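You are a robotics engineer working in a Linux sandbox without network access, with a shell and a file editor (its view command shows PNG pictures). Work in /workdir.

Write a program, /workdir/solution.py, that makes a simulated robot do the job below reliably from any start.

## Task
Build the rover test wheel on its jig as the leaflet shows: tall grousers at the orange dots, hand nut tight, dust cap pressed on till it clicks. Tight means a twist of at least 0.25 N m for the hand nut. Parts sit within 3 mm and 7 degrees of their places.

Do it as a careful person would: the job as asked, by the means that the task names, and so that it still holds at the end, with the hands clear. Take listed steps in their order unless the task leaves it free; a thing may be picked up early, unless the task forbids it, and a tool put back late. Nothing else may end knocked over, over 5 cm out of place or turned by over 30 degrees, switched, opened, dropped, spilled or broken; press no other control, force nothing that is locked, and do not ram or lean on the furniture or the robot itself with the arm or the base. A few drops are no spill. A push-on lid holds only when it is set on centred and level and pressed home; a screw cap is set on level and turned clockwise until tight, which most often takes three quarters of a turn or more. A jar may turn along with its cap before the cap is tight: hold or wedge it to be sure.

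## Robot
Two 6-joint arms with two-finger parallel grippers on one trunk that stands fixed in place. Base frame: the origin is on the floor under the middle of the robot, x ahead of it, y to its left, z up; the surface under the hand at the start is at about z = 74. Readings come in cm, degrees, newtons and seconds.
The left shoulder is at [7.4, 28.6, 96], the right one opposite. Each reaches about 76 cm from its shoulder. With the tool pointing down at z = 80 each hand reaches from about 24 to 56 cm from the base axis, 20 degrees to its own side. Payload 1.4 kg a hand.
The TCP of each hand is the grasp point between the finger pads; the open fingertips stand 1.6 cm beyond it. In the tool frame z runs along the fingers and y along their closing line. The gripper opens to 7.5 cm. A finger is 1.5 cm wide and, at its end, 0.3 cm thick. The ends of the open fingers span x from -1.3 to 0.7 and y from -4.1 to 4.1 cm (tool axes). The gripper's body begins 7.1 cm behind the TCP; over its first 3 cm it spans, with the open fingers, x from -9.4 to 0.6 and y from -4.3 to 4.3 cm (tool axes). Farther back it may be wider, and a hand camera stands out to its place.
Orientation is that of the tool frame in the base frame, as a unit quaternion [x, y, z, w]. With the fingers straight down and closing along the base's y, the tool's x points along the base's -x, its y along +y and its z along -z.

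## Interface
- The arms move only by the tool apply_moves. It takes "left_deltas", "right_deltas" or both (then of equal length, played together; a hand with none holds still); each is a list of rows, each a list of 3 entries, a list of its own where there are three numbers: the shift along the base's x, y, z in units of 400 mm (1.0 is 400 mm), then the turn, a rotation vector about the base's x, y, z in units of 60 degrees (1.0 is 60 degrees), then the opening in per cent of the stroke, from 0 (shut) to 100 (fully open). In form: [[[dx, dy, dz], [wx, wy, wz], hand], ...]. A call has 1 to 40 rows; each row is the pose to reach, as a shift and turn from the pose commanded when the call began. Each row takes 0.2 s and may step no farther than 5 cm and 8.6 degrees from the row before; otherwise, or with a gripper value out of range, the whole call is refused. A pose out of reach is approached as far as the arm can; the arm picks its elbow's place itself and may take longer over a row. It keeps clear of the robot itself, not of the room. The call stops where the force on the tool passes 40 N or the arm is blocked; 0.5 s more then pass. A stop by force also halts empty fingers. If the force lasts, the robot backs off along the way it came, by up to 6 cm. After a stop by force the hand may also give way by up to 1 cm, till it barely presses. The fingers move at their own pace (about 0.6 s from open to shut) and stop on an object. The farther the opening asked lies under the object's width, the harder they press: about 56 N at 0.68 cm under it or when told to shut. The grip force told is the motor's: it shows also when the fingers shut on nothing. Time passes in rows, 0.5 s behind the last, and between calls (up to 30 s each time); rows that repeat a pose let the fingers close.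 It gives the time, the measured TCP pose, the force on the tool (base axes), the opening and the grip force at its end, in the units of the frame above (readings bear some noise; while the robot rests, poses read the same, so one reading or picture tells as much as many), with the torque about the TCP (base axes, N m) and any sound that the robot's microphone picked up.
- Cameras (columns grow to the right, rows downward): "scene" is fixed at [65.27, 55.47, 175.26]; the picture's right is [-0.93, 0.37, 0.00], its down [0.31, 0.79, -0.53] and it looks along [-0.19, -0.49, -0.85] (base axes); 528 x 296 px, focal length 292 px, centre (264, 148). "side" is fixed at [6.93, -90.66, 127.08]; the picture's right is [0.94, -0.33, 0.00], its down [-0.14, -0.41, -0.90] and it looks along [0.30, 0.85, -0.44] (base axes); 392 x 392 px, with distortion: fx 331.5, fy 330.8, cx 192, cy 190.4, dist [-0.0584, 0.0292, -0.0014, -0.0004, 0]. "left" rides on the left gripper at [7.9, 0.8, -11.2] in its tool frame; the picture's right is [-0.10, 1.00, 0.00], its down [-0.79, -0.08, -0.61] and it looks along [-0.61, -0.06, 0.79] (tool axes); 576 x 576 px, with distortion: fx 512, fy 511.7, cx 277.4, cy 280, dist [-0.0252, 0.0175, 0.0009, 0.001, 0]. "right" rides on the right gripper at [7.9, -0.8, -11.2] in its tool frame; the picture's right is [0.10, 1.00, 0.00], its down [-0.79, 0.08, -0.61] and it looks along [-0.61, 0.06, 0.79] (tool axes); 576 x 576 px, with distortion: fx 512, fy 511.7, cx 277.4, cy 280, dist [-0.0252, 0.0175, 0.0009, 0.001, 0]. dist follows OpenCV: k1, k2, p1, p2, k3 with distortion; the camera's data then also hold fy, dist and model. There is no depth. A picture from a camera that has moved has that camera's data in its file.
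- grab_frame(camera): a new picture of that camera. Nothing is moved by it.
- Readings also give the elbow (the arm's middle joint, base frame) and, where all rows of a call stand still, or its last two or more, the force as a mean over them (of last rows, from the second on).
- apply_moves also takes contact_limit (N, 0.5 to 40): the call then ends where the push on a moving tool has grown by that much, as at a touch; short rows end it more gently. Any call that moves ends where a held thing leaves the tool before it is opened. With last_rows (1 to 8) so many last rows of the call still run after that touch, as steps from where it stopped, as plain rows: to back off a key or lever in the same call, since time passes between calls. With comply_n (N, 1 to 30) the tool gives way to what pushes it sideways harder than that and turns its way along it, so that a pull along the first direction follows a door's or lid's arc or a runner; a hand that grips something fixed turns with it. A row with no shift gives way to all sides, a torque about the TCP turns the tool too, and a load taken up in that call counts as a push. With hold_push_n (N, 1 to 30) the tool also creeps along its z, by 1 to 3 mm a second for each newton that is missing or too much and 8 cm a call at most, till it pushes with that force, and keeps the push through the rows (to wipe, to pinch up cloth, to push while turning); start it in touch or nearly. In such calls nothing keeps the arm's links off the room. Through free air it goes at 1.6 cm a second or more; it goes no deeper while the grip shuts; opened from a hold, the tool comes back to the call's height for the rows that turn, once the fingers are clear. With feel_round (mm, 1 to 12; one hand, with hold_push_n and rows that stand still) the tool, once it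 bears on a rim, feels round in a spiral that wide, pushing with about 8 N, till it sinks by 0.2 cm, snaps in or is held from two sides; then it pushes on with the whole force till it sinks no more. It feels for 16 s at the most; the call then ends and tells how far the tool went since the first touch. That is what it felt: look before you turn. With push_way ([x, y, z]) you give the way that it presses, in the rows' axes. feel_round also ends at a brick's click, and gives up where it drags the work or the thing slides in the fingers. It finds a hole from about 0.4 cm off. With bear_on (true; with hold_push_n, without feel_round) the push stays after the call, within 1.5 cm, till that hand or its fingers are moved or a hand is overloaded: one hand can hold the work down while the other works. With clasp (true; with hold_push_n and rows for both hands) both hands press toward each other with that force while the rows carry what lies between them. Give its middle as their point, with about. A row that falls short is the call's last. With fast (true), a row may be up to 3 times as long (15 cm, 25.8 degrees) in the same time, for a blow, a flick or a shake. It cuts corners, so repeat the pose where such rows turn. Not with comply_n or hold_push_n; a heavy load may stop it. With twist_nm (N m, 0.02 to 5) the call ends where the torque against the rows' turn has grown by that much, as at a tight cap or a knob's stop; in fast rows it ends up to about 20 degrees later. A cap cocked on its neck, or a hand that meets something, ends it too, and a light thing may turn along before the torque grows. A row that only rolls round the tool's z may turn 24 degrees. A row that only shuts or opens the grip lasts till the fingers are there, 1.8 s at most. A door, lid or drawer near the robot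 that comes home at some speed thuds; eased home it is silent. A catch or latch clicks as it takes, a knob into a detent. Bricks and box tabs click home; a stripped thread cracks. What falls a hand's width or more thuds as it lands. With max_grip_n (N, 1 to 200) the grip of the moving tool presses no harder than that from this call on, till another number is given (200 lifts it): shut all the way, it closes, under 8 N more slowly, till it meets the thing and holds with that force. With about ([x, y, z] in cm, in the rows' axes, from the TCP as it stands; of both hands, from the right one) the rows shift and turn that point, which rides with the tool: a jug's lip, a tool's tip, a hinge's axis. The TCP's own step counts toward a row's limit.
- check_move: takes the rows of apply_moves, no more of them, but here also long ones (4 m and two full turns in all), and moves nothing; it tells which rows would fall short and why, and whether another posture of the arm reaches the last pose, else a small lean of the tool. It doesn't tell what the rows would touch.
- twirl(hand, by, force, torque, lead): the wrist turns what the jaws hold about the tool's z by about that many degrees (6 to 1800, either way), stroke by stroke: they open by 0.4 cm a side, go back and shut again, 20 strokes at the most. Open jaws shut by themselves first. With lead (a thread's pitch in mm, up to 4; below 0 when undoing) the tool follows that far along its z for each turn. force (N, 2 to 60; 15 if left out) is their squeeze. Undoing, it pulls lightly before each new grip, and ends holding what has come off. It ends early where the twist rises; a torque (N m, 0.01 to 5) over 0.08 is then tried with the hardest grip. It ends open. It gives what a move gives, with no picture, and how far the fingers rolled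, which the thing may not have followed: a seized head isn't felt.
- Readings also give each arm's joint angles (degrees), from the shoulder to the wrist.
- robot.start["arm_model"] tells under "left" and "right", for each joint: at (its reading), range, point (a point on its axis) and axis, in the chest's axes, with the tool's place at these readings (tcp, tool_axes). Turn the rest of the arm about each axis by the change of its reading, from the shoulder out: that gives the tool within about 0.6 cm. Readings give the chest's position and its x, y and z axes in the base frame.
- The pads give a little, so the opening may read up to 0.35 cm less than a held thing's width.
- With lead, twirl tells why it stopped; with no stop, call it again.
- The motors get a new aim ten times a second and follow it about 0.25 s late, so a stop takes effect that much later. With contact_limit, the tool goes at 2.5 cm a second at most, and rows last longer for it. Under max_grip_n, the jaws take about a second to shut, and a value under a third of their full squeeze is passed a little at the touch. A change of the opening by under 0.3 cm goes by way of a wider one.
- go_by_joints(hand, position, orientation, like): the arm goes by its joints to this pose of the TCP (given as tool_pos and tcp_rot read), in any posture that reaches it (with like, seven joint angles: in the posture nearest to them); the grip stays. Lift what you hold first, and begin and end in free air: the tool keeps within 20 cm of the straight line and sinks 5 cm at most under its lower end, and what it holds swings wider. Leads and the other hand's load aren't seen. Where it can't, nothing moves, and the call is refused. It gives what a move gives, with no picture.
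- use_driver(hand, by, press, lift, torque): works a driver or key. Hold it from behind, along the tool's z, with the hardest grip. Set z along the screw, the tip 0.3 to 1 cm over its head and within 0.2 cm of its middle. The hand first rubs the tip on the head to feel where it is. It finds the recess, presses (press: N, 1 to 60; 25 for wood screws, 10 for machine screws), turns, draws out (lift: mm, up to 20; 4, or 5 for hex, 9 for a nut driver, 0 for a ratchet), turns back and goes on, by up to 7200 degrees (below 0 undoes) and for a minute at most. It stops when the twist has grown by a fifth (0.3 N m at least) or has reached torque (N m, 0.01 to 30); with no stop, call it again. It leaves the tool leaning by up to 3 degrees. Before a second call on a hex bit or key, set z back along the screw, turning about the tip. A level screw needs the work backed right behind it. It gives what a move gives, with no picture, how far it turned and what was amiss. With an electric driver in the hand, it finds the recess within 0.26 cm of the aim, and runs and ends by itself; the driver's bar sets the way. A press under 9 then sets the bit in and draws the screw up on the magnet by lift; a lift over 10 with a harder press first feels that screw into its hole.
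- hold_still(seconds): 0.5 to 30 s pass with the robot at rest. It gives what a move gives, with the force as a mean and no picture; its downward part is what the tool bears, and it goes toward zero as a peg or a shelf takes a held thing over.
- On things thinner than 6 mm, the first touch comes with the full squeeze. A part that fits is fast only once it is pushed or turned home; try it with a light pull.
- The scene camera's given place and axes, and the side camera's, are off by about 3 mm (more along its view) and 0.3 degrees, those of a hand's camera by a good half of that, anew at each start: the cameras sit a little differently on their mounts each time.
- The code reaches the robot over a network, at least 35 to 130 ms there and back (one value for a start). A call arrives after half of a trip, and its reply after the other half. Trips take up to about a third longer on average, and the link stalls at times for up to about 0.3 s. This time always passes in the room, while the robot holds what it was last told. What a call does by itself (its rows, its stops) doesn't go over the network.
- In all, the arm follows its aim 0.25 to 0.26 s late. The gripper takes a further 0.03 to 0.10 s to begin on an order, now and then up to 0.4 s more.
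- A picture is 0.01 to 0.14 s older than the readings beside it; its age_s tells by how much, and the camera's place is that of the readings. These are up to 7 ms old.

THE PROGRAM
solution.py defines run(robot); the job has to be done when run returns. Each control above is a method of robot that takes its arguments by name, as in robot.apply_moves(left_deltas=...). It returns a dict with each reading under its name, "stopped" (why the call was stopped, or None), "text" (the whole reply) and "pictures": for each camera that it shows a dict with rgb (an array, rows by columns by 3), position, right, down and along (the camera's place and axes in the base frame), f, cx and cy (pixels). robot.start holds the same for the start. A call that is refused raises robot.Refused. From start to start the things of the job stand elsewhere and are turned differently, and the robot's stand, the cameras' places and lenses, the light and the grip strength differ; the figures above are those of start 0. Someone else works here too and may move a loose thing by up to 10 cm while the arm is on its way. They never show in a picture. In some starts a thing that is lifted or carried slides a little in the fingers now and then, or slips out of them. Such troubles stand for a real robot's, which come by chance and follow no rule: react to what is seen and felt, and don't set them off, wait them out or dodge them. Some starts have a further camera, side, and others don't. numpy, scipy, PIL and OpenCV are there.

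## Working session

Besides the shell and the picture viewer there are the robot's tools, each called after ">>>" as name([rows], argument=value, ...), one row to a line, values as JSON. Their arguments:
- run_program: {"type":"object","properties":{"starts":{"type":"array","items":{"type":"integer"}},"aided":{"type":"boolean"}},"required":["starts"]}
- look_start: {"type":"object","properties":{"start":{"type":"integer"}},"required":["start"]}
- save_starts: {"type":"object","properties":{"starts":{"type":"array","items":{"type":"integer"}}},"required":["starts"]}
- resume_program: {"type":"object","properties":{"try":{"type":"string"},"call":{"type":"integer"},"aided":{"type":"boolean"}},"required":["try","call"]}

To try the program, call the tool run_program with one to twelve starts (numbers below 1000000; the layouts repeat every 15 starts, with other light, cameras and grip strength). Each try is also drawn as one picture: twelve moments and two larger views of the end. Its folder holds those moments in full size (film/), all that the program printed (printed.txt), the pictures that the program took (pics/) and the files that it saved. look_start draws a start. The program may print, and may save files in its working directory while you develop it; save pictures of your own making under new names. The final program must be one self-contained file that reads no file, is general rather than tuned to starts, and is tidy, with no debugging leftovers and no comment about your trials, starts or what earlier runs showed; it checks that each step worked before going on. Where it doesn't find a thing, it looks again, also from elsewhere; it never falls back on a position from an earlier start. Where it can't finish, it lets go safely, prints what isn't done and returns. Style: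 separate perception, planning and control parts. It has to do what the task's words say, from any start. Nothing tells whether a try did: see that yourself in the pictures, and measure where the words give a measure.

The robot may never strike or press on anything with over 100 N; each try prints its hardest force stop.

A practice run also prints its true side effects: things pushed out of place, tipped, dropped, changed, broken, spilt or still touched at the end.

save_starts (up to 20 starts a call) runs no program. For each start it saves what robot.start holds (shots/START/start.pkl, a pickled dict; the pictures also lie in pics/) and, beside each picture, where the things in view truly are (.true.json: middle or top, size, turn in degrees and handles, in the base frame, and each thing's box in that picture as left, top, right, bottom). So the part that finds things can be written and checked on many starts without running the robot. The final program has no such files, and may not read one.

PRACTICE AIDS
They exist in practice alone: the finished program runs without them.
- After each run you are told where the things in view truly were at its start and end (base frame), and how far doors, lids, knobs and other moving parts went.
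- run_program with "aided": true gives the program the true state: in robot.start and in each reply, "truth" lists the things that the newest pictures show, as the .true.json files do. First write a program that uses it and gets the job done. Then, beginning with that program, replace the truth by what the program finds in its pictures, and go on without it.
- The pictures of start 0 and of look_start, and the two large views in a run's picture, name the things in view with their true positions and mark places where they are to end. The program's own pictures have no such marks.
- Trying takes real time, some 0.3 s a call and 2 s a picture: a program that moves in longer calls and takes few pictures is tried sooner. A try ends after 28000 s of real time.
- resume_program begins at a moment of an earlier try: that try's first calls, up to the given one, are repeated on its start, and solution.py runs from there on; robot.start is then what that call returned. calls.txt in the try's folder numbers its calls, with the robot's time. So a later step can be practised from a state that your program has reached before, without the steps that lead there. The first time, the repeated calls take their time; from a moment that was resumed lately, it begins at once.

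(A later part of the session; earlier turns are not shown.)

```bash
cd /workdir && wc -l src/*.py && cat src/h_task.py
```

```text
   163 src/a_geometry.py
   122 src/b_robot.py
   249 src/c_parts.py
   338 src/d_vision.py
   452 src/e_bench.py
   481 src/f_planning.py
   207 src/g_control.py
   573 src/h_task.py
  2585 total


# ======================================================================================
# The task: getting about and finding things
# ======================================================================================

FULL_GRIP = 200


class Workplace:
    """The robot at its bench: it knows where things are and gets its hands there."""

    SURVEY_VIEWS, SEARCH_VIEWS = 14, 30

    def __init__(self, robot):
        self.link = Link(robot)
        jig_pose = self.rough_jig_pose()
        self.calibration = Calibration(robot.start, jig_pose)
        self.bench = Bench(jig_pose)
        self.eyes = Eyes(self.calibration, self.bench)
        self.arms = [Arm(self.link, side, self.calibration) for side in SIDES]
        self.planner, self.lookout = Planner(self.bench, self.arms), None
        self.empty = {shape: list(seats) for shape, seats in STEPS.items()}

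    @property
    def wanted(self):
        return {shape: len(seats) for shape, seats in self.empty.items()}

    def rough_jig_pose(self):
        """The likeliest place of the jig in any camera's picture."""
        chart, guesses = Chart((22, 78), (-40, 40), 0.5), []
        pictures = self.link.readings["pictures"]
        for again, camera in itertools.product((False, True), ("scene", "left", "right", "side")):
            if camera in pictures:
                view = View(self.link.picture(camera) if again else pictures[camera])
                guesses += guess_flat(view, JIG, chart, MAT_Z, count=1)
                if guesses and guesses[-1][0] > 0.55:
                    break
        if not guesses:
            raise Trouble("the jig is not to be seen")
        return max(guesses, key=lambda guess: guess[0])[1]

    def travel(self, arm, tool, opening=None):
        """Takes a hand to a pose by a free way, with the other arm out of the way."""
        self.park(self.planner.other(arm))
        self.go(arm, arm.reachable(tool), opening)

    def go(self, arm, goal, opening=None, ignore=(), onward=(), trust=1.0):
        width = arm.opening if opening is None else max(opening, arm.opening)
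        path, room = self.planner.route(arm, goal, width, ignore)
        arm.go(goal, path, np.maximum(1.4 * room, 1.5), opening, onward, trust)

    def park(self, arm):
        home = np.array([20.0 * SIDES[arm.side], 2, -2, 75, 0, 0])
        if norm(arm.joints - home) > 10:
            self.go(arm, home)

    def nearest_arm(self, point):
        return min(self.arms, key=lambda arm: norm(arm.chain.base[:2, 3] - point[:2]))

    def face(self, arm, point, away, choice):
        """Turns a hand's camera on a point; later choices look from other sides. Tells whether it could."""
        tools = self.planner.viewpoints(arm, point, away, tilt=-25)
        if not len(tools):
            return False
        self.travel(arm, self.planner.spread_out(arm, tools[:25], choice + 1)[-1], None if arm.held else STROKE)
        return True

    def calibrate(self, arm):
        """Learns an arm's errors from views of the bare jig."""
        sighted, camera = 0, None
        for away in (31, 38, 27):
            tools = self.planner.viewpoints(arm, self.bench.jig.pose[:3, 3] + (0, 0, 4), away, tilt=-20)
            tools = tools[tools[:, 2, 3] > MAT_Z + STUD_TOP + 4]
            for tool in self.planner.spread_out(arm, tools[:60], 4) if len(tools) else ():
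                self.travel(arm, tool, STROKE)
                view = arm.look()
                if camera is None:
                    camera = camera_on_hand(view)
                    arm.camera = view.camera = arm.camera if camera is None else camera
                    self.calibration.place(view)
                if self.eyes.sight_jig(view):
                    sighted += 1
                    self.eyes.sight_holders(view)
            if sighted >= 3:
                return
        if not sighted:
            raise Trouble(f"the {arm.side} hand's camera does not find the jig")

    def roam(self, count, place=None):
        """So many views of the bench, one by one; the first ones show the place, if one is given."""
        for arm, tool in itertools.islice(self.lookout.tour(place), count):
            with contextlib.suppress(Trouble):
                self.travel(arm, tool, STROKE)
            view = arm.look()
            self.eyes.sight_holders(view)
            yield view

    def survey(self):
        """Learns the arms' errors, looks over the whole bench and takes stock of the loose parts."""
        for arm in self.arms[::-1]:
            self.calibrate(arm)
        self.lookout, views = Lookout(self.planner), []
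        for view in self.roam(self.SURVEY_VIEWS):
            for fit in (self.eyes.spot_flat(view, shape) for shape in (DRUM, COVER)):
                if fit and fit.seen > 0.5:
                    self.eyes.learn_level(view, fit)
            views.append(view)
        for view in views:
            self.calibration.place(view)
        self.eyes.reseat()
        self.eyes.take_stock(views, self.wanted)
        note("survey", [(shape.name, len(self.bench.find(shape))) for shape in STEPS if self.missing(shape)])
        self.search(STEPS)

    def missing(self, shape):
        return len(self.bench.find(shape)) < self.wanted[shape]

    def search(self, shapes, place=None):
        """Looks for the parts of these shapes that are missing, first round the place, if one is given."""
        views = self.roam(self.SEARCH_VIEWS, place)
        while any(map(self.missing, shapes)) and (view := next(views, None)):
            for shape in filter(self.missing, shapes):
                self.eyes.sight_kind(view, shape)
            note("search", [(shape.name, len(self.bench.find(shape))) for shape in shapes if self.missing(shape)])

    def standing(self, arm, thing, highest, expected=0.0):
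        """How much higher than expected a part stands on the jig, seen from here or from elsewhere; or None."""
        heights = []
        for choice in range(4):
            arm = self.nearest_arm(thing.middle) if choice else arm
            if choice == 0 or self.face(arm, thing.middle, 22, choice - 1):
                view = arm.look()
                self.eyes.sight_wheel(view)
                height = self.eyes.sight_seated(view, thing, highest)
                heights += [] if height is None else [height - expected]
            if len(heights) > 1 or (heights and heights[0] < SEATED):
                break
        return min(heights, default=None)


# ======================================================================================
# The task: the nut
# ======================================================================================

class NutDriver:
    """Turns the nut down with one hand, stroke by stroke, and measures the twist that it bears."""

    # The running grip slips before the twist can do harm. The twist aimed at leaves room for the joints' friction.
    RUNNING_GRIP, SNUG_TWIST, TIGHT_TWIST = 40, 0.15, 0.45
    MOST_TURNS = 12

    def __init__(self, place, nut):
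        self.place, self.nut = place, nut
        self.arm, self.grip, self.first, self.last = place.planner.best_stroke()
        self.height, self.snug, self.idle = THREAD_LENGTH, False, [0.12]

    @property
    def axis(self):
        return self.place.bench.jig.pose[:3, 3]

    @property
    def yaw(self):
        return self.first + wrap(yaw_of(self.arm.tool @ inv(self.grip.pose)) - self.first + 90) - 90

    @property
    def twist(self):
        return self.arm.twist(self.axis) - np.median(self.idle)

    def tool(self, yaw, lift=0.0):
        return shift(*self.axis) @ shift(z=NUT_Z + self.height + lift) @ turn(Z, yaw) @ self.grip.pose

    def swing(self, start, end, lift):
        yaws = np.linspace(start, end, 3 + int(abs(end - start) / 8))
        return list(self.arm.reachable([self.tool(yaw, lift) for yaw in yaws]))

    def reach_down(self):
        """Brings the open fingers down beside the nut, by sight."""
        arm, eyes = self.arm, self.place.eyes
        self.place.travel(arm, self.tool(self.first, 2.8), self.grip.opening)
        view = arm.look()
        eyes.sight_wheel(view)
        height = eyes.sight_seated(view, self.nut, STUD_TOP - NUT_Z)
        self.height = self.height if height is None else max(height, 0.0)
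        note(" screw", arm.side, self.first, self.last, tilt_of(self.grip.pose), self.height)
        hover = self.tool(self.first, 1.5)
        arm.go(arm.reachable(hover), onward=arm.straight(hover, self.tool(self.first), 0.6), trust=0.5)

    def take_hold(self, force):
        self.arm.set_opening(0.0, max_grip_n=force)
        if not self.grip.holds(self.arm.opening):
            raise Trouble("the fingers missed the nut")

    def run_down(self):
        """Turns the nut through a stroke, or till it is snug."""
        self.take_hold(self.RUNNING_GRIP)
        try:
            self.arm.follow(self.swing(self.yaw, self.last, -0.25), trust=0.0, twist_nm=self.SNUG_TWIST)
        except Stopped:
            self.snug = True
            return
        self.snug = self.twist > self.SNUG_TWIST
        if not self.snug:
            self.idle.append(self.arm.twist(self.axis))
        note("  stroke", self.height, self.arm.twist(self.axis), (inv(self.place.bench.jig.pose) @ self.arm.tool @ inv(self.grip.pose))[:3, 3], self.arm.reading("grip_force"))

    def twist_home(self):
        """Turns the snug nut on, little by little. Gives the twist if it gets tight, else None."""
        self.take_hold(FULL_GRIP)
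        yaw, twist, start = self.yaw, 0.0, self.yaw
        while twist < self.TIGHT_TWIST:
            yaw -= np.clip((self.TIGHT_TWIST + 0.1 - twist) / 0.3, 0.5, 2.0)
            if yaw < self.last or (yaw < start - 10 and twist < self.SNUG_TWIST):
                self.snug = twist > self.SNUG_TWIST
                return None
            self.arm.follow([self.arm.reachable(self.tool(yaw, -0.1))] * 2, trust=0.0)
            twist = self.twist
            note("  twist", yaw, twist, self.arm.reading("ft_torque"), self.arm.reading("grip_force"))
        return twist

    def swing_back(self):
        yaw = self.yaw
        self.height = max(self.height - THREAD_PITCH * (self.first - yaw) / 360, 0.0)
        rows = [self.arm.reachable(self.tool(yaw))] * 2 + self.swing(yaw, self.first, 0.1)
        self.arm.follow(rows, self.grip.opening, trust=0.5)

    def screw(self):
        self.reach_down()
        for _ in range(math.ceil(360 * self.MOST_TURNS / (self.first - self.last))):
            if not self.snug:
                self.run_down()
            if self.snug and self.yaw > self.last + 12:
                twist = self.twist_home()
                if twist:
                    return twist
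            if self.snug or self.yaw < self.last + 30:
                self.swing_back()
        raise Trouble("the nut does not get tight")

    def tighten(self):
        """Gives the twist (N m) that the tight nut has borne."""
        for tries_left in (3, 2, 1, 0):
            try:
                return self.screw()
            except Trouble as trouble:
                note("TROUBLE", trouble)
                if not tries_left:
                    raise
            finally:
                self.arm.follow([self.arm.joints] * 2, self.grip.opening, trust=0.0)
                self.arm.lift(4.0)


# ======================================================================================
# The task: the leaflet's steps
# ======================================================================================

class Job(Workplace):
    """Takes the parts up one by one, puts them on the jig and sees that they are there."""

    MOST_SETBACKS = 8

    def __init__(self, robot):
        super().__init__(robot)
        self.twist, self.doubts = None, []

    # ----- taking parts up and setting them down

    def inspect(self, move):
        """Looks at the part of a transfer from close by, till it is seen where the hand expects it."""
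        arm, thing = move.arm, move.source.thing
        room = self.planner.room_at(arm, thing.pose @ move.taken, move.grip.opening, [thing])
        for _ in range(3):
            expected = thing.pose
            self.travel(arm, self.planner.look_before(arm, expected @ move.taken, thing), STROKE)
            view = arm.look()
            self.eyes.sight_holders(view)
            if thing not in self.eyes.sight_kind(view, thing.shape, thing.middle):
                self.bench.forget(thing)
                raise Trouble(f"the {thing.shape.name} is not where it was")
            change = offset(inv(expected) @ thing.pose)
            note("pick", arm.side, thing.shape.name, thing.middle, "change", change, "cost", move.cost, "seat" if move.target.seat else "stage")
            if self.planner.room_at(arm, thing.pose @ move.taken, move.grip.opening, [thing]) < min(room - 0.25, 0.1):
                raise Trouble(f"the {thing.shape.name} has moved")
            if norm(change[:3]) < 2.0 and norm(change[3:]) < 15:
                return

    def pick(self, move):
        """Takes up the part of a transfer where it is seen to lie."""
        self.inspect(move)
        arm, thing, grip = move.arm, move.source.thing, move.grip
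        grasp = thing.pose @ move.taken
        hover = shift(z=move.source.rise) @ grasp
        descent = arm.straight(hover, shift(z=-grip.press) @ grasp, 1.2)
        arm.set_opening(grip.opening)
        self.go(arm, arm.reachable(hover), None, [thing], descent, trust=0.0)
        miss = (inv(arm.tool) @ grasp @ shift(*PAD))[:3, 3] - PAD
        if norm(miss) > 1.0:
            raise Trouble(f"the fingers do not get down to the {thing.shape.name}")
        arm.set_opening(0.0, max_grip_n=FULL_GRIP)
        note(" miss", miss, "width", arm.opening, grip.width)
        self.bench.forget(thing)
        if not grip.holds(arm.opening):
            raise Trouble(f"the fingers missed the {thing.shape.name}")
        arm.held, arm.bearing = Thing(thing.shape, shift(miss[X], 0, miss[Z]) @ inv(grip.pose)), True
        arm.lift(move.source.rise)
        self.check_held(arm, grip)

    def check_held(self, arm, grip):
        """Sees how the held part sits in the fingers. Gives the view, and the part as it blocks the sight."""
        view = arm.look()
        if not grip.holds(arm.opening):
            raise Trouble(f"the {arm.held.shape.name} has slipped out of the fingers")
        self.eyes.sight_held(view, arm.held)
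        return view, [Thing(arm.held.shape, view.tool @ arm.held.pose)]

    def release(self, arm, grip, rise, resting=True):
        """Lets the held part go and draws the hand up. Gives the part."""
        thing = Thing(arm.held.shape, arm.tool @ arm.held.pose)
        if resting:
            arm.set_bearing(False)
        arm.set_opening(grip.opening)
        arm.held = None
        arm.lift(rise)
        return thing

    def set_down(self, arm, grip, goal):
        """Sets the held part down at a pose on the bench."""
        self.travel(arm, shift(z=3.0) @ self.planner.resting_tool(arm, grip, goal))
        self.eyes.sight_holders(*self.check_held(arm, grip))
        tool = self.planner.resting_tool(arm, grip, goal)
        hover, rest = shift(z=1.5) @ tool, shift(z=-0.3) @ tool
        arm.go(arm.reachable(hover), onward=arm.straight(hover, rest, 0.5), trust=0.0)
        note(" set down", offset(inv(goal) @ arm.tool @ arm.held.pose))
        thing = self.release(arm, grip, 4.0)
        thing.pose = shift(*(thing.pose - goal)[:2, 3]) @ goal
        self.bench.loose.append(thing)

    def recover(self, move):
        """Frees the hand after a transfer has failed; a part that it still holds is set down."""
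        arm = move.arm
        for tries_left in (2, 1, 0):
            try:
                if not (arm.held and move.grip.holds(arm.opening)):
                    arm.held = None
                    arm.set_opening(max(move.grip.opening, arm.opening))
                    arm.lift(4.0)
                    return
                foot = transform(arm.tool @ arm.held.pose, arm.held.shape.corners)[:, Z].min()
                on_jig = norm((arm.tool - self.bench.jig.pose)[:2, 3]) < 12
                arm.lift(max(MAT_Z + STUD_TOP + 1 - foot, 0.5) if on_jig else 2.0)
                self.set_down(arm, move.grip, self.planner.refuge(move) if tries_left else move.origin)
                return
            except Trouble as trouble:
                note("TROUBLE", trouble)
                if not tries_left:
                    raise

    # ----- putting parts on the jig

    def approach(self, move):
        """Brings the held part over its seat, and both into sight. The spacer and the drum may hide the jig."""
        arm, seat = move.arm, move.target.seat
        for choice in range(3):
            if choice and self.face(arm, self.bench.wheel[-1].middle, 26, choice - 1):
                self.eyes.sight_wheel(*self.check_held(arm, move.grip))
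            self.travel(arm, shift(z=seat.clear) @ self.bench.seat_pose(seat) @ move.twin @ inv(arm.held.pose))
            if self.eyes.sight_wheel(*self.check_held(arm, move.grip)) or seat.shape in (SPACER, DRUM):
                return

    def align(self, move):
        """Lines the held part up over its seat, by sight. Gives the pose of the seated part."""
        arm, seat = move.arm, move.target.seat
        self.approach(move)
        for count in range(5):
            if count == 1:
                self.eyes.sight_wheel(*self.check_held(arm, move.grip))
            goal = self.bench.seat_pose(seat) @ move.twin
            if count < 2: truly(self, arm, goal)
            if self.planner.room_at(arm, shift(z=move.target.drop) @ goal @ inv(arm.held.pose), arm.opening) < -0.3:
                raise Trouble(f"the {seat.shape.name} sits badly in the fingers")
            hover = shift(z=seat.clear) @ goal
            error = offset(inv(hover) @ arm.tool @ arm.held.pose)
            note("  err", error)
            if norm(error[:2]) < seat.play and norm(error[3:]) < 1.5:
                break
            arm.go(arm.reachable(hover @ inv(arm.held.pose)), trust=0.6)
        return goal

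    def lower(self, arm, goal, height, step, trust=0.0):
        """Lowers the held part toward a height over the goal."""
        wanted = shift(z=height) @ goal
        arm.slide(wanted @ inv(arm.held.pose), step, trust)
        note(" lower", height, offset(inv(wanted) @ arm.tool @ arm.held.pose))

    def feel(self, arm, goal, height, radii):
        """Circles round the goal with a light push, so that the held part may slip into its guide."""
        angles = np.arange(0, 1080, 45.0)
        circles = [shift(radius * math.cos(angle * RAD), radius * math.sin(angle * RAD), height)
                   for radius, angle in zip(np.linspace(*radii, len(angles)), angles)]
        tools = np.array(circles + [shift(z=height)] * 2) @ goal @ inv(arm.held.pose)
        arm.follow(list(arm.reachable(tools)), trust=0.0)
        note(" FEEL", radii, offset(inv(shift(z=height) @ goal) @ arm.tool @ arm.held.pose))

    def sink(self, arm, goal, height, step, enough):
        """Lowers the held part toward a height, feeling about if need be. Tells whether it got low enough."""
        def sunk():
            error = (arm.tool @ arm.held.pose - goal)[:3, 3]
            return self.link.clicked or (error[Z] < enough and norm(error[:2]) < 0.6)

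        self.lower(arm, goal, height, step)
        for radii in ((0.25, 0.5), (0.5, 0.8)):
            if not sunk():
                reached = (arm.tool @ arm.held.pose - goal)[Z, 3]
                self.feel(arm, goal, max(height, reached - 1.0), radii)
                if height < reached - 1.0:
                    self.lower(arm, goal, height, step)
        return sunk()

    def insert(self, move):
        """Threads the held part on to its guide and takes it down to where it is let go."""
        arm, seat, drop = move.arm, move.target.seat, move.target.drop
        self.link.sounds.clear()
        for _ in range(3):
            goal = self.align(move)
            if seat.clear > seat.entry + 2:
                self.lower(arm, goal, seat.entry + 0.8, 1.2, trust=0.7)
            if self.sink(arm, goal, seat.entry - 1.2, 0.4, seat.entry - 0.6):
                if seat.shape is CAP:
                    if self.click_home(arm):
                        return
                elif self.sink(arm, goal, drop or -0.4, 0.9, drop + 1.0 if drop else SEATED):
                    return
            arm.lift(max(seat.clear - (arm.tool @ arm.held.pose - goal)[Z, 3], 0.5))
        raise Trouble(f"the {seat.shape.name} does not go in")

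    def click_home(self, arm):
        """Presses the held cap down, harder and harder, till it clicks. Tells whether it did."""
        for force in range(4, 29, 4):
            if self.link.clicked or not arm.press(force):
                break
            note(" press", force, (inv(self.bench.jig.pose) @ arm.tool @ arm.held.pose)[:3, 3], tilt_of(arm.tool @ arm.held.pose), arm.reading("ft_force"))
        arm.press(0.0)
        return self.link.clicked

    def work_down(self, move):
        """Takes hold of a part that has stuck where it was let go, and works it down."""
        arm, grip, drop = move.arm, move.grip, move.target.drop
        goal = self.bench.seat_pose(move.target.seat) @ move.twin
        self.travel(arm, shift(z=drop + 3.0) @ goal @ grip.pose, grip.opening)
        arm.slide(shift(z=drop) @ goal @ grip.pose, 0.8)
        arm.set_opening(0.0, max_grip_n=FULL_GRIP)
        arm.held, arm.bearing = Thing(move.target.seat.shape, inv(grip.pose)), False
        self.feel(arm, goal, drop - 0.5, (0.3, 0.1))
        self.release(arm, grip, 4.0)

    def mount(self, move):
        """Brings the held part to its seat and sees that it is there."""
        arm, seat, drop = move.arm, move.target.seat, move.target.drop
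        self.insert(move)
        self.release(arm, move.grip, min(seat.clear - drop, 7.0), resting=not drop)
        thing = Thing(seat.shape, self.bench.jig.pose @ seat.pose, seat.pose)
        self.bench.mounted.append(thing)
        expected = THREAD_LENGTH if seat.shape is NUT else 0.0
        height = self.standing(arm, thing, seat.entry, expected)
        note(" STANDING", height)
        if height is None:
            self.bench.mounted.remove(thing)
            self.search([seat.shape], thing.middle)
            if not self.missing(seat.shape):
                raise Trouble(f"the {seat.shape.name} has fallen off")
            self.bench.mounted.append(thing)
        self.empty[seat.shape].remove(seat)
        if height is not None and height > SEATED and seat.shape is not CAP:
            self.work_down(move)
            height = self.standing(arm, thing, seat.entry, expected)
            note(" STANDING", height)
        if height is None or height > SEATED:
            self.doubts.append(f"a {seat.shape.name} is not seen to sit in its place")

    def tighten(self):
        nut = self.bench.find(NUT, self.bench.mounted)[0]
        driver = NutDriver(self, nut)
        self.twist = driver.tighten()
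        height = self.standing(driver.arm, nut, STUD_TOP - NUT_Z)
        note(" STANDING", height)
        if height is None or height > SEATED:
            self.doubts.append("the hand nut is tight, but not seen to be down on the washer")

    # ----- the leaflet

    def carry_out(self, move):
        """Makes a transfer. Tells whether it went well; if not, the hand is freed and the part is looked for."""
        try:
            self.pick(move)
            if move.target.seat:
                self.mount(move)
            else:
                self.set_down(move.arm, move.grip, move.target.pose @ move.twin)
            return True
        except Trouble as trouble:
            note("TROUBLE", trouble)
            place = move.arm.tool[:3, 3]
            self.planner.shun(move)
            self.recover(move)
            self.search([move.source.thing.shape], place)
            return False

    def install(self, shape):
        """Fills all seats for parts of one shape."""
        setbacks = 0
        while self.empty[shape]:
            if setbacks > self.MOST_SETBACKS:
                raise Trouble(f"the {shape.name} does not get to its place")
            if not self.bench.find(shape):
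                self.search([shape], self.bench.jig.middle)
            if not self.bench.find(shape):
                raise Trouble(f"no {shape.name} is to be found")
            move = self.planner.next_transfer(self.empty[shape])
            if move is None:
                # No grip suits the parts as they are thought to lie, so they are looked at afresh.
                note("TROUBLE no grip")
                place = self.bench.find(shape)[0].middle
                for thing in self.bench.find(shape):
                    self.bench.forget(thing)
                self.search([shape], place)
                setbacks += 2
            elif self.carry_out(move):
                setbacks = 0 if move.target.seat else setbacks + 0.5
            else:
                setbacks += 1

    def build(self):
        self.survey()
        for shape in STEPS:
            self.install(shape)
            if shape is NUT:
                self.tighten()

    def withdraw(self):
        """Takes both hands clear. A part that is still held is lowered on to what lies below it."""
        for arm in self.arms:
            if arm.held:
                foot = transform(arm.tool @ arm.held.pose, arm.held.shape.corners)[:, Z].min()
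                with contextlib.suppress(Trouble):
                    arm.slide(shift(z=MAT_Z - foot) @ arm.tool, 0.5, contact_limit=15)
                arm.set_opening(min(arm.opening + 1.5, STROKE))
                arm.held = None
            for rise in (0.0, 8.0):
                with contextlib.suppress(Trouble):
                    if rise:
                        arm.lift(rise)
                    self.park(arm)
                    break

    def report(self):
        undone = [f"{count} x {shape.name} not fitted" for shape, count in self.wanted.items() if count]
        undone += ["the hand nut is not tight"] * (self.twist is None) + self.doubts
        if undone:
            return "Not done: " + "; ".join(undone) + "."
        return f"The wheel is built: the hand nut bore {self.twist:.2f} N m and the dust cap clicked."


def run(robot):
    job = None
    try:
        job = Job(robot)
        job.build()
    except Trouble as trouble:
        print(f"Stopped: {trouble}.")
    if job:
        job.withdraw()
    print(job.report() if job else "Not done: the wheel is not begun.")
```

```bash
cd /workdir && cat src/a_geometry.py src/b_robot.py src/c_parts.py
```

```text
"""Builds the rover test wheel on its jig.

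The parts of this file: geometry, models, perception, planning, control and the task.
Lengths are in cm and angles in degrees; poses are 4x4 matrices in the base frame.
"""
import contextlib
import itertools
import math
import re

import cv2
import numpy as np
from scipy.optimize import linear_sum_assignment
from scipy.spatial import ConvexHull
from scipy.spatial.transform import Rotation


class Trouble(Exception):
    """A step did not work out."""


# ======================================================================================
# Geometry
# ======================================================================================

X, Y, Z = 0, 1, 2
RAD = math.pi / 180
inv = np.linalg.inv
norm = np.linalg.norm


def shift(x=0.0, y=0.0, z=0.0):
    pose = np.eye(4)
    pose[:3, 3] = x, y, z
    return pose


def turn(axis, angle):
    """The turn about a coordinate axis; an array of angles gives an array of poses."""
    angle = np.asarray(angle, float) * RAD
    pose = np.tile(np.eye(4), angle.shape + (1, 1))
    i, j = (axis + 1) % 3, (axis + 2) % 3
    pose[..., i, i] = pose[..., j, j] = np.cos(angle)
    pose[..., j, i] = np.sin(angle)
    pose[..., i, j] = -np.sin(angle)
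    return pose


def pose_from(rotation, position):
    pose = shift(*position)
    pose[:3, :3] = rotation
    return pose


def nudge(vector):
    """The pose of a shift and a rotation vector."""
    return pose_from(Rotation.from_rotvec(vector[3:], degrees=True).as_matrix(), vector[:3])


def offset(pose):
    """The shift and the rotation vector of a pose."""
    return np.r_[pose[:3, 3], Rotation.from_matrix(pose[:3, :3]).as_rotvec(degrees=True)]


def transform(pose, points):
    return np.asarray(points) @ np.swapaxes(pose[..., :3, :3], -1, -2) + pose[..., None, :3, 3]


def skew(v):
    return np.array([[0, -v[2], v[1]], [v[2], 0, -v[0]], [-v[1], v[0], 0]])


def adjoint(pose):
    """Carries a nudge in the pose's own frame over to its parent's frame."""
    rotation = pose[:3, :3]
    return np.block([[rotation, skew(pose[:3, 3]) @ rotation * RAD], [np.zeros((3, 3)), rotation]])


def unit(vectors):
    return vectors / np.maximum(norm(vectors, axis=-1, keepdims=True), 1e-9)


def wrap(angle, period=360.0):
    return (angle + period / 2) % period - period / 2


def yaw_of(pose):
    return math.degrees(math.atan2(pose[1, 0], pose[0, 0]))


def tilt_of(pose):
    return math.degrees(math.acos(np.clip(pose[2, 2], -1, 1)))


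def distance(a, b):
    return float(norm(a[:3, 3] - b[:3, 3]))


def blend(a, b, share):
    """The pose that lies the given share of the way from a to b."""
    return a @ nudge(share * offset(inv(a) @ b))


class Convex:
    """A convex solid, given by its corners."""

    def __init__(self, corners):
        self.corners = np.array(corners, float)
        self.planes = np.unique(ConvexHull(self.corners).equations.round(4), axis=0)

    def distance(self, points):
        return (points @ self.planes[:, :3].T + self.planes[:, 3]).max(-1)

    def hides(self, points, eye, margin):
        """Which points lie behind or in the solid, grown by the margin, as seen from the eye."""
        height = points @ self.planes[:, :3].T + self.planes[:, 3] - margin
        rate = (eye - points) @ self.planes[:, :3].T
        crossing = -height / np.where(np.abs(rate) < 1e-9, 1e-9, rate)
        enters = np.where(rate < 0, crossing, 0).max(1)
        leaves = np.where(rate >= 0, crossing, 1).min(1)
        return np.maximum(enters, 0) < np.minimum(leaves, 1)

    def moved(self, pose):
        return Convex(transform(pose, self.corners))


def box(xs, ys, zs):
    return Convex(list(itertools.product(xs, ys, zs)))


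def polygon(radius, z, count):
    """The corners of a regular polygon, one of whose sides faces along x."""
    angles = (np.arange(count) + 0.5) * 2 * math.pi / count
    return np.c_[radius * np.cos(angles), radius * np.sin(angles), np.full(count, z)]


def prism(levels, count=24):
    """A solid through regular polygons, each given as (radius, z)."""
    return Convex(np.vstack([polygon(radius, z, count) for radius, z in levels]))


def line(a, b, count):
    """Points along an edge, each with the edge's direction."""
    a, b = np.array(a, float), np.array(b, float)
    shares = (np.arange(count) + 1) / (count + 1)
    return np.c_[a + shares[:, None] * (b - a), np.tile(unit(b - a), (count, 1))]


def arc(radius, z, count, start=0.0, end=360.0):
    """Points along an arc about the z axis, each with the arc's direction."""
    angles = (start + (end - start) * (np.arange(count) + 0.5) / count) * RAD
    way = np.sign(end - start)
    cos, sin = np.cos(angles), np.sin(angles)
    return np.c_[radius * cos, radius * sin, np.full(count, z), -way * sin, way * cos, 0 * angles]


def moved_edge(pose, edge):
    return np.c_[transform(pose, edge[:, :3]), edge[:, 3:6] @ pose[:3, :3].T]


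def around(count, *edges):
    """The edges, repeated evenly round the z axis."""
    return np.vstack([moved_edge(turn(Z, 360 * k / count), np.vstack(edges)) for k in range(count)])


# ======================================================================================
# Models: the robot
# ======================================================================================

SIDES = {"left": 1, "right": -1}
STROKE = 7.5
DOWN = turn(Y, 180)


class Kinematics:
    """An arm's chain. Its joints: swing, shoulder, elbow, wrist pitch, wrist yaw and roll."""

    AXES = (Z, Y, Y, Y, Z, X)
    LINKS = (shift(), shift(x=2.0), shift(z=26.4), shift(24.5, 0, 6.0), shift(x=7.4), shift())
    TOOL = shift(16.6, 0, -4.4) @ turn(Y, 90)
    LOW = np.array([-148, -88, -88, -88, -88, -118.0])
    HIGH = np.array([148, 118, 85, 88, 88, 118.0])
    STRETCHED = -90 + math.degrees(math.atan2(6.0, 24.5))

    def __init__(self, side, readings):
        chest = Rotation.from_matrix(np.transpose(readings["chest axes"])).as_matrix()
        self.base = pose_from(chest, readings["chest position"]) @ shift(6, 30 * SIDES[side], 0)

    def frames(self, joints):
        """The frames of the six joints and of the tool."""
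        pose, frames = self.base, []
        for k, (link, axis) in enumerate(zip(self.LINKS, self.AXES)):
            pose = pose @ link @ turn(axis, joints[..., k])
            frames.append(pose)
        return frames + [pose @ self.TOOL]

    def forward(self, joints):
        return self.frames(joints)[-1]

    def inverse(self, tool):
        """The joints for tool poses, with the elbow up; NaN where the arm is too short."""
        wrist = inv(self.base) @ tool @ inv(self.TOOL)
        swing = np.arctan2(wrist[..., 1, 3], wrist[..., 0, 3]) / RAD
        wrist = turn(Z, -swing) @ wrist
        pitch = np.arctan2(-wrist[..., 2, 0], wrist[..., 0, 0]) / RAD
        yaw = np.arcsin(np.clip(wrist[..., 1, 0], -1, 1)) / RAD
        roll = np.arctan2(-wrist[..., 1, 2], wrist[..., 1, 1]) / RAD
        ahead = wrist[..., 0, 3] - self.LINKS[1][0, 3] - self.LINKS[4][0, 3] * np.cos(pitch * RAD)
        above = wrist[..., 2, 3] + self.LINKS[4][0, 3] * np.sin(pitch * RAD)
        upper, fore = norm(self.LINKS[2][:3, 3]), norm(self.LINKS[3][:3, 3])
        cos = (ahead ** 2 + above ** 2 - upper ** 2 - fore ** 2) / (2 * upper * fore)
        bend = np.arccos(np.where(np.abs(cos) <= 1, cos, np.nan))
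        shoulder = (np.arctan2(ahead, above) - np.arctan2(fore * np.sin(bend), upper + fore * cos)) / RAD
        elbow = bend / RAD + self.STRETCHED
        return np.stack([swing, shoulder, elbow, wrap(pitch - shoulder - elbow), yaw, roll], -1)

    def slack(self, joints):
        """How far the joints are from their limits and from a stretched arm."""
        low = np.maximum(self.LOW, [-180, -180, self.STRETCHED + 12, -180, -180, -180])
        return np.nan_to_num(np.minimum(joints - low, self.HIGH - joints).min(-1), nan=-90.0)

    def jacobian(self, joints):
        """The tool's nudge, in its own frame, for a degree of each joint."""
        *frames, tool = self.frames(joints)
        return np.transpose([adjoint(inv(tool) @ f)[:, 3 + axis] for f, axis in zip(frames, self.AXES)])

    def torques(self, joints, point, force):
        """The torque (N m) on each joint of a force (N) that acts at a point of the tool frame."""
        *frames, tool = self.frames(joints)
        return moments(frames, tool @ shift(*point), force)

    def gravity(self, joints, load):
        """The torque on each joint of the arm's weight and of a load, given as its place and weight."""
        *frames, tool = self.frames(joints)
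        weights = ((frames[2], 14.7, 1), (frames[3], 6.9, 2), (frames[4], 4.4, 3),
                   (tool @ shift(-4.0, 0, -11), 9.8, 5), (tool @ shift(*load[0]), load[1], 5))
        return sum(moments(frames, place, (0, 0, -weight)) * (np.arange(6) <= last) for place, weight, last in weights)


def moments(frames, place, force):
    return np.stack([(np.cross((place - frame)[..., :3, 3], force) * frame[..., :3, axis]).sum(-1)
                     for frame, axis in zip(frames, Kinematics.AXES)], -1) / 100


# A finger, level by level from its tip: tool z, tool x of its slanted edge, thickness.
FINGER = ((1.6, -0.55, 0.25), (0.0, -1.9, 0.45), (-1.3, -3.0, 0.65), (-3.6, -5.1, 1.55),
          (-5.3, -9.2, 2.2), (-7.0, -9.4, 2.2))
FINGER_FRONT = 0.65
PAD = np.array([-0.15, 0.0, 0.85])


def finger_solids(sign):
    """The finger on one side, with its pad in the plane y = 0."""
    rings = [[(x, sign * y, z) for x in (back, FINGER_FRONT) for y in (0, thickness)]
             for z, back, thickness in FINGER]
    return [Convex(a + b) for a, b in zip(rings, rings[1:])]


def balls(a, b, radius):
    """A row of spheres (x, y, z, radius) from a to b."""
    count = 1 + math.ceil(norm(np.subtract(b, a)) / max(1.3 * radius, 0.5))
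    return np.c_[np.linspace(a, b, count), np.full(count, radius)]


def finger_balls():
    levels = np.array(FINGER)[::-1]
    rows = []
    for z in (1.45, 0.9, 0.3, -0.4, -1.3, -2.3, -3.4, -4.7, -6.1):
        back, thickness = (np.interp(z, levels[:, 0], levels[:, k]) for k in (1, 2))
        radius = thickness / 2
        rows.append(balls((back + radius, radius, z), (FINGER_FRONT - radius, radius, z), radius))
    return np.vstack(rows)


FINGER_SOLIDS = {sign: finger_solids(sign) for sign in (1, -1)}
FINGER_BALLS = finger_balls()
BODY_BALLS = np.vstack([balls((x, -3, -8.4), (x, 3, -8.4), 1.5) for x in (-8, -5.6, -3.2, -0.8)]
                       + [balls((-4.4, 0, -11), (-4.4, 0, -19), 3.1), balls((0, 0, -12.4), (7, 0, -12), 1.0),
                          balls((8.7, -0.8, -11.8), (8.7, 0.8, -11.8), 1.8)])
LINK_BALLS = {1: balls((0, 0, 0), (0, 0, 26.4), 4.2), 2: balls((0, 0, 6), (24.5, 0, 6), 3.6),
              3: np.vstack([balls((7.4, 0, 4), (7.4, 0, 7.5), 3.3), balls((0, 0, 0), (2, 0, 4), 3.4)])}


HAND_BALLS = np.vstack([FINGER_BALLS, FINGER_BALLS * (1, -1, 1, 1), BODY_BALLS])
HAND_SLIDES = np.repeat([0.5, -0.5, 0.0], [len(FINGER_BALLS), len(FINGER_BALLS), len(BODY_BALLS)])


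# ======================================================================================
# Models: the parts
# ======================================================================================

TABLE_Z, MAT_Z = 74.0, 75.0


class Shape:
    """What a kind of part looks like and how much room it takes.

    Each edge is a pair: the picture feature that is higher on the edge's left, and points
    along the edge. A small part is also known by its outline, in its colour if it has one.
    """

    def __init__(self, name, solids, edges=(), outline=None, period=0.0, lying=(), weight=0.0, bore=None):
        self.name, self.solids, self.edges = name, solids, list(edges)
        self.outline, self.colour = outline, None if outline == "any" else outline
        self.period, self.weight, self.bore = period, weight, bore
        self.corners = np.vstack([solid.corners for solid in solids])
        self.low, self.high = self.corners.min(0), self.corners.max(0)
        self.middle = (self.low + self.high) / 2
        self.radius = norm(self.corners - self.middle, axis=1).max()
        if period == 360:
            self.symmetries = turn(X, [0, 180])
        else:
            self.symmetries = turn(Z, np.arange(0, 360, period or 15))
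        self.stances = [shift(z=-transform(pose, self.corners)[:, 2].min()) @ pose
                        for pose in (np.eye(4), *lying)]

    def stance_of(self, pose):
        """The number of the stance that is nearest to the pose."""
        ups = (pose @ self.symmetries)[:, 2, :3]
        return int(np.argmax([(ups @ stance[2, :3]).max() for stance in self.stances]))

    def turned_like(self, pose, like):
        """Of the poses in which the part looks as it does at this one, the nearest to another."""
        if not self.period:
            return pose @ turn(Z, yaw_of(inv(pose) @ like))
        return max(pose @ self.symmetries, key=lambda twin: np.trace(like[:3, :3].T @ twin[:3, :3]))

    def distance(self, points):
        return np.min([solid.distance(points) for solid in self.solids], axis=0)

    def hides(self, points, eye, margin):
        return np.any([solid.hides(points, eye, margin) for solid in self.solids], axis=0)


def pentagon_edges(apothem, z, count):
    half = apothem * math.tan(36 * RAD)
    return around(5, line((apothem, -half, z), (apothem, half, z), count))


def pentagon(apothem, z):
    return apothem / math.cos(36 * RAD), z


def hole(edge):
    return edge * (1, 1, 1, -1, -1, -1)


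def hoop(inner, outer, low, high, count):
    sector = Convex([(r * math.cos(a), r * math.sin(a), z) for r in (inner, outer)
                     for a in (0, 2 * math.pi / count) for z in (low, high)])
    return [sector.moved(turn(Z, 360 * k / count)) for k in range(count)]


def spokes(half_width, low, high, first):
    spoke = box((2.0, 7.7), (-half_width, half_width), (low, high))
    return [spoke.moved(turn(Z, first + 72 * k)) for k in range(5)]


def spoke_edges(half_width, z, first):
    sides = np.vstack([line((2.7, -half_width, z), (6.9, -half_width, z), 9),
                       line((6.9, half_width, z), (2.7, half_width, z), 9)])
    return around(5, moved_edge(turn(Z, first), sides))


DISC_TOP, COLLAR_TOP, SHAFT_TOP, STUD_TOP = 1.2, 4.0, 9.96, 13.8
DRUM_HEIGHT, DRUM_HUB = 6.0, 3.0
GROUSER_HALF, HEAD_THICKNESS, HEAD_WIDTH, BLADE_WIDTH = 2.775, 0.35, 1.4, 0.4


def jig_shape():
    rim, apothem, shoulder = 8.0, 1.39, SHAFT_TOP - 0.39
    corner = pentagon(apothem, 0)[0] * np.array([math.cos(36 * RAD), math.sin(36 * RAD)])
    solids = [prism([(rim, 0), (rim, DISC_TOP)], 48), prism([(2.5, DISC_TOP), (2.5, COLLAR_TOP)]),
              prism([pentagon(apothem, COLLAR_TOP), pentagon(apothem, shoulder), pentagon(1.23, SHAFT_TOP)], 5),
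              prism([(0.5, SHAFT_TOP), (0.5, STUD_TOP)], 12)]
    edges = [("any", arc(rim, DISC_TOP, 90)),
             ("bright", around(5, moved_edge(shift(x=6.2), arc(0.495, DISC_TOP + 0.24, 10)))),
             ("bright", arc(2.5, COLLAR_TOP, 40)),
             ("any", around(5, line((*corner, COLLAR_TOP), (*corner, shoulder), 8))),
             ("any", pentagon_edges(1.23, SHAFT_TOP, 5)), ("any", arc(0.4, STUD_TOP, 10))]
    return Shape("jig", solids, edges, period=72)


def holders_shape():
    """The row of slotted blocks on the mat, in the jig's frame."""
    near, far, half, z = -16.6, -14.4, 1.1, 1.37
    side = [(far, half), (near, half), (near, 0.3), (-15.3, 0.3), (-15.3, 0.8), (-14.7, 0.8)]
    top = side + [(x, -y) for x, y in side[::-1]]
    foot = [((far, half), (near, half)), ((near, half), (near, 0.3))]
    foot += [((a[0], -a[1]), (b[0], -b[1])) for a, b in foot]
    edge = np.vstack([line((*a, level), (*b, level), round(2.4 * math.dist(a, b)))
                      for level, pairs in ((z, zip(top, top[1:] + top[:1])), (0, foot)) for a, b in pairs])
    places = [shift(y=sign * (10 + 5.5 * k)) for sign in (1, -1) for k in range(5)]
    return Shape("holders", [box((near, far), (-half, half), (0, z)).moved(place) for place in places],
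                 [("any", np.vstack([moved_edge(place, edge) for place in places]))])


def drum_shape():
    outer, inner, z = 8.73, 7.6, DRUM_HEIGHT
    slot = [(outer, -0.25), (8.4, -0.25), (8.4, -0.75), (7.9, -0.75), (7.9, 0.75), (8.4, 0.75), (8.4, 0.25),
            (outer, 0.25)]
    slot_edges = [line((*a, z), (*b, z), n) for a, b, n in zip(slot, slot[1:], (1, 2, 2, 6, 2, 2, 1))]
    necks = [line((outer, -0.25, 0.6), (outer, -0.25, z), 5), line((outer, 0.25, z), (outer, 0.25, 0.6), 5)]
    solids = (hoop(inner + 0.1, outer, 0, z, 20) + spokes(0.7, z - 1, z, 0)
              + [prism([(2.48, z - DRUM_HUB), (2.48, z)])])
    edges = [("bright", around(10, *slot_edges, arc(outer, z, 10, 4, 32))), ("bright", spoke_edges(0.7, z, 0)),
             ("bright", around(5, arc(2.48, z, 3, 25, 47), line((-inner, -1, z), (-inner, 1, z), 5))),
             ("bright", hole(pentagon_edges(1.43, z, 5))), ("any", around(10, *necks)),
             ("warm", around(5, moved_edge(shift(x=6.8), arc(0.51, z, 12))))]
    return Shape("wheel drum", solids, edges, period=72, weight=0.43)


def cover_shape():
    solids = hoop(7.55, 9.0, 0, 0.4, 20) + spokes(0.58, 0, 0.4, 36) + [prism([(2.38, 0), (2.38, 1.6)])]
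    edges = [("any", arc(9.0, 0.4, 100)), ("any", around(5, arc(7.5, 0.4, 12, 26, -26))),
             ("any", spoke_edges(0.58, 0.4, 36)), ("any", arc(2.38, 1.6, 30)),
             ("any", hole(pentagon_edges(1.435, 1.6, 5)))]
    return Shape("wheel cover", solids, edges, period=72, weight=0.07)


def grouser_shape(name, length, colour):
    """A T-section: the back of its head is the plane x = 0, and its blade points along x."""
    def bar(back, front, width):
        ends = ((GROUSER_HALF, 0.1), (GROUSER_HALF - 0.16, 0.0))
        return Convex([(x, y * (width / 2 - cut), sign * z) for z, cut in ends for sign in (1, -1)
                       for x in (back + cut, front - cut) for y in (1, -1)])

    lean = math.degrees(math.atan2((HEAD_WIDTH - BLADE_WIDTH) / 2, length - HEAD_THICKNESS))
    solids = [bar(0, HEAD_THICKNESS, HEAD_WIDTH), bar(0.1, length, BLADE_WIDTH)]
    return Shape(name, solids, outline=colour, period=360, weight=0.01,
                 lying=(turn(Y, -90), turn(Y, lean) @ turn(X, 90)))


def ring_shape(name, outline, radius, bore, height, chamfer, weight, boss=0.0):
    """A turned part with chamfered rims. Up to the height of its boss it is only half as wide."""
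    solids = [prism([(radius - chamfer, boss), (radius, boss + chamfer),
                     (radius, height - chamfer), (radius - chamfer, height)], 40)]
    solids += [prism([(radius / 2, 0), (radius / 2, boss)], 12)] if boss else []
    edges = [("any", arc(radius - chamfer, height, round(24 * radius)))]
    edges += [("bright", hole(arc(bore, height, round(16 + 12 * bore))))] if bore else []
    return Shape(name, solids, edges, outline, weight=weight, bore=polygon(bore, height, 24) if bore else None)


def cap_shape():
    """A short tube under a shallow dome."""
    radius, eaves = 1.0, 1.4
    solids = [prism([(radius - 0.03, 0), (radius, 0.03), (radius, eaves), (0.8, 1.57), (0.48, 1.7)], 40)]
    return Shape("dust cap", solids, [("any", arc(radius, eaves, 30))], "yellow", weight=0.005)


JIG, HOLDERS, DRUM, COVER = jig_shape(), holders_shape(), drum_shape(), cover_shape()
TALL = grouser_shape("tall grouser", 3.0, "orange")
SHORT = grouser_shape("short grouser", 2.1, "blue")
SPACER = ring_shape("hub spacer", "yellow", 2.47, 1.815, 1.6, 0.03, 0.05)
WASHER = ring_shape("washer", "any", 1.9, 0.68, 0.6, 0.045, 0.03)
NUT = ring_shape("hand nut", "red", 1.97, 0.53, 1.9, 0.035, 0.03, boss=0.55)
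CAP = cap_shape()
GROUSERS = (TALL, SHORT)
WASHER_POST = 1.0

# Heights of the parts' feet over the jig's foot when the wheel is built.
SPACER_Z = COLLAR_TOP
DRUM_Z = SPACER_Z + SPACER.high[Z] + DRUM_HUB - DRUM_HEIGHT
COVER_Z = DRUM_Z + DRUM_HEIGHT
WASHER_Z = COVER_Z + COVER.high[Z]
NUT_Z = WASHER_Z + WASHER.high[Z]
CAP_Z = STUD_TOP - 0.9
THREAD_LENGTH, THREAD_PITCH = 0.85, 0.15
# A part that is measured to stand less than this over its seat is home.
SEATED = 0.35


def fingertips_shape():
    """The ends of the open fingers, in the tool frame, with the edges that the hand's camera sees."""
    y = STROKE / 2
    outline = [(0.7, y + 0.66, -1.25), (0.7, y + 0.24, 1.5), (0.55, y + 0.22, 1.66), (0.55, y + 0.02, 1.66),
               (-0.5, y, 1.66), (-1.85, y, 0.06), (-2.95, y, -1.25)]
    edge = np.vstack([line(a, b, n) for a, b, n in zip(outline, outline[1:], (20, 0, 5, 8, 10, 8))])
    edges = [("dark", edge), ("dark", hole(edge * (1, -1, 1, 1, -1, 1)))]
    return Shape("fingertips", [box((-1, 0), (-1, 1), (-6, -5))], edges)


FINGERTIPS = fingertips_shape()
FINGERS = {sign: Shape("finger", solids) for sign, solids in FINGER_SOLIDS.items()}


class Seat:
    """A part's place in the jig's frame, and the way there from above.

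    Over that place, `entry` is the height at which the part meets its guide, `clear` the height at
    which it may move sideways, and `drops` are the heights at which it may be let go. `play` is how
    far off it may be aimed.
    """

    def __init__(self, shape, pose, entry, clear, drops, play):
        self.shape, self.pose, self.play = shape, pose, play
        self.entry, self.clear, self.drops = entry, clear, drops


def axle_seat(shape, foot, entry, drops):
    return Seat(shape, shift(z=foot), entry - foot, STUD_TOP + 0.7 - foot, drops, 0.08 if entry == STUD_TOP else 0.2)


def slot_seat(shape, angle):
    pose = turn(Z, angle) @ shift(7.975, 0, DRUM_Z + 0.4 + GROUSER_HALF)
    return Seat(shape, pose, DRUM_HEIGHT - 0.4, DRUM_HEIGHT + 0.3, (2.4,), 0.08)


# The leaflet's steps. The drum's orange dots are on its spokes, which lie at multiples of 72 degrees.
STEPS = {SPACER: [axle_seat(SPACER, SPACER_Z, SHAFT_TOP, (0.1, 1.0, 2.0, 3.0))],
         DRUM: [axle_seat(DRUM, DRUM_Z, SHAFT_TOP + DRUM_HUB - DRUM_HEIGHT, (0.0,))],
         TALL: [slot_seat(TALL, 72 * k) for k in range(5)],
         SHORT: [slot_seat(SHORT, 72 * k + 36) for k in range(5)],
         COVER: [axle_seat(COVER, COVER_Z, SHAFT_TOP, (0.0,))],
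         WASHER: [axle_seat(WASHER, WASHER_Z, STUD_TOP, (0.8,))],
         NUT: [axle_seat(NUT, NUT_Z, STUD_TOP, (THREAD_LENGTH + 0.2,))],
         CAP: [axle_seat(CAP, CAP_Z, STUD_TOP, (0.2,))]}


class Thing:
    """A part at a pose. Once it is on the jig, `seat` is its place in the jig's frame."""

    def __init__(self, shape, pose, seat=None):
        self.shape, self.pose, self.seat = shape, pose, seat

    @property
    def middle(self):
        return transform(self.pose, [self.shape.middle])[0]

    def resembles(self, other):
        """Whether the other is a part of the same shape at about the same pose."""
        if other.shape is not self.shape or norm(other.middle - self.middle) > 2:
            return False
        return norm(offset(inv(other.pose) @ self.shape.turned_like(self.pose, other.pose))[3:]) < 12
```

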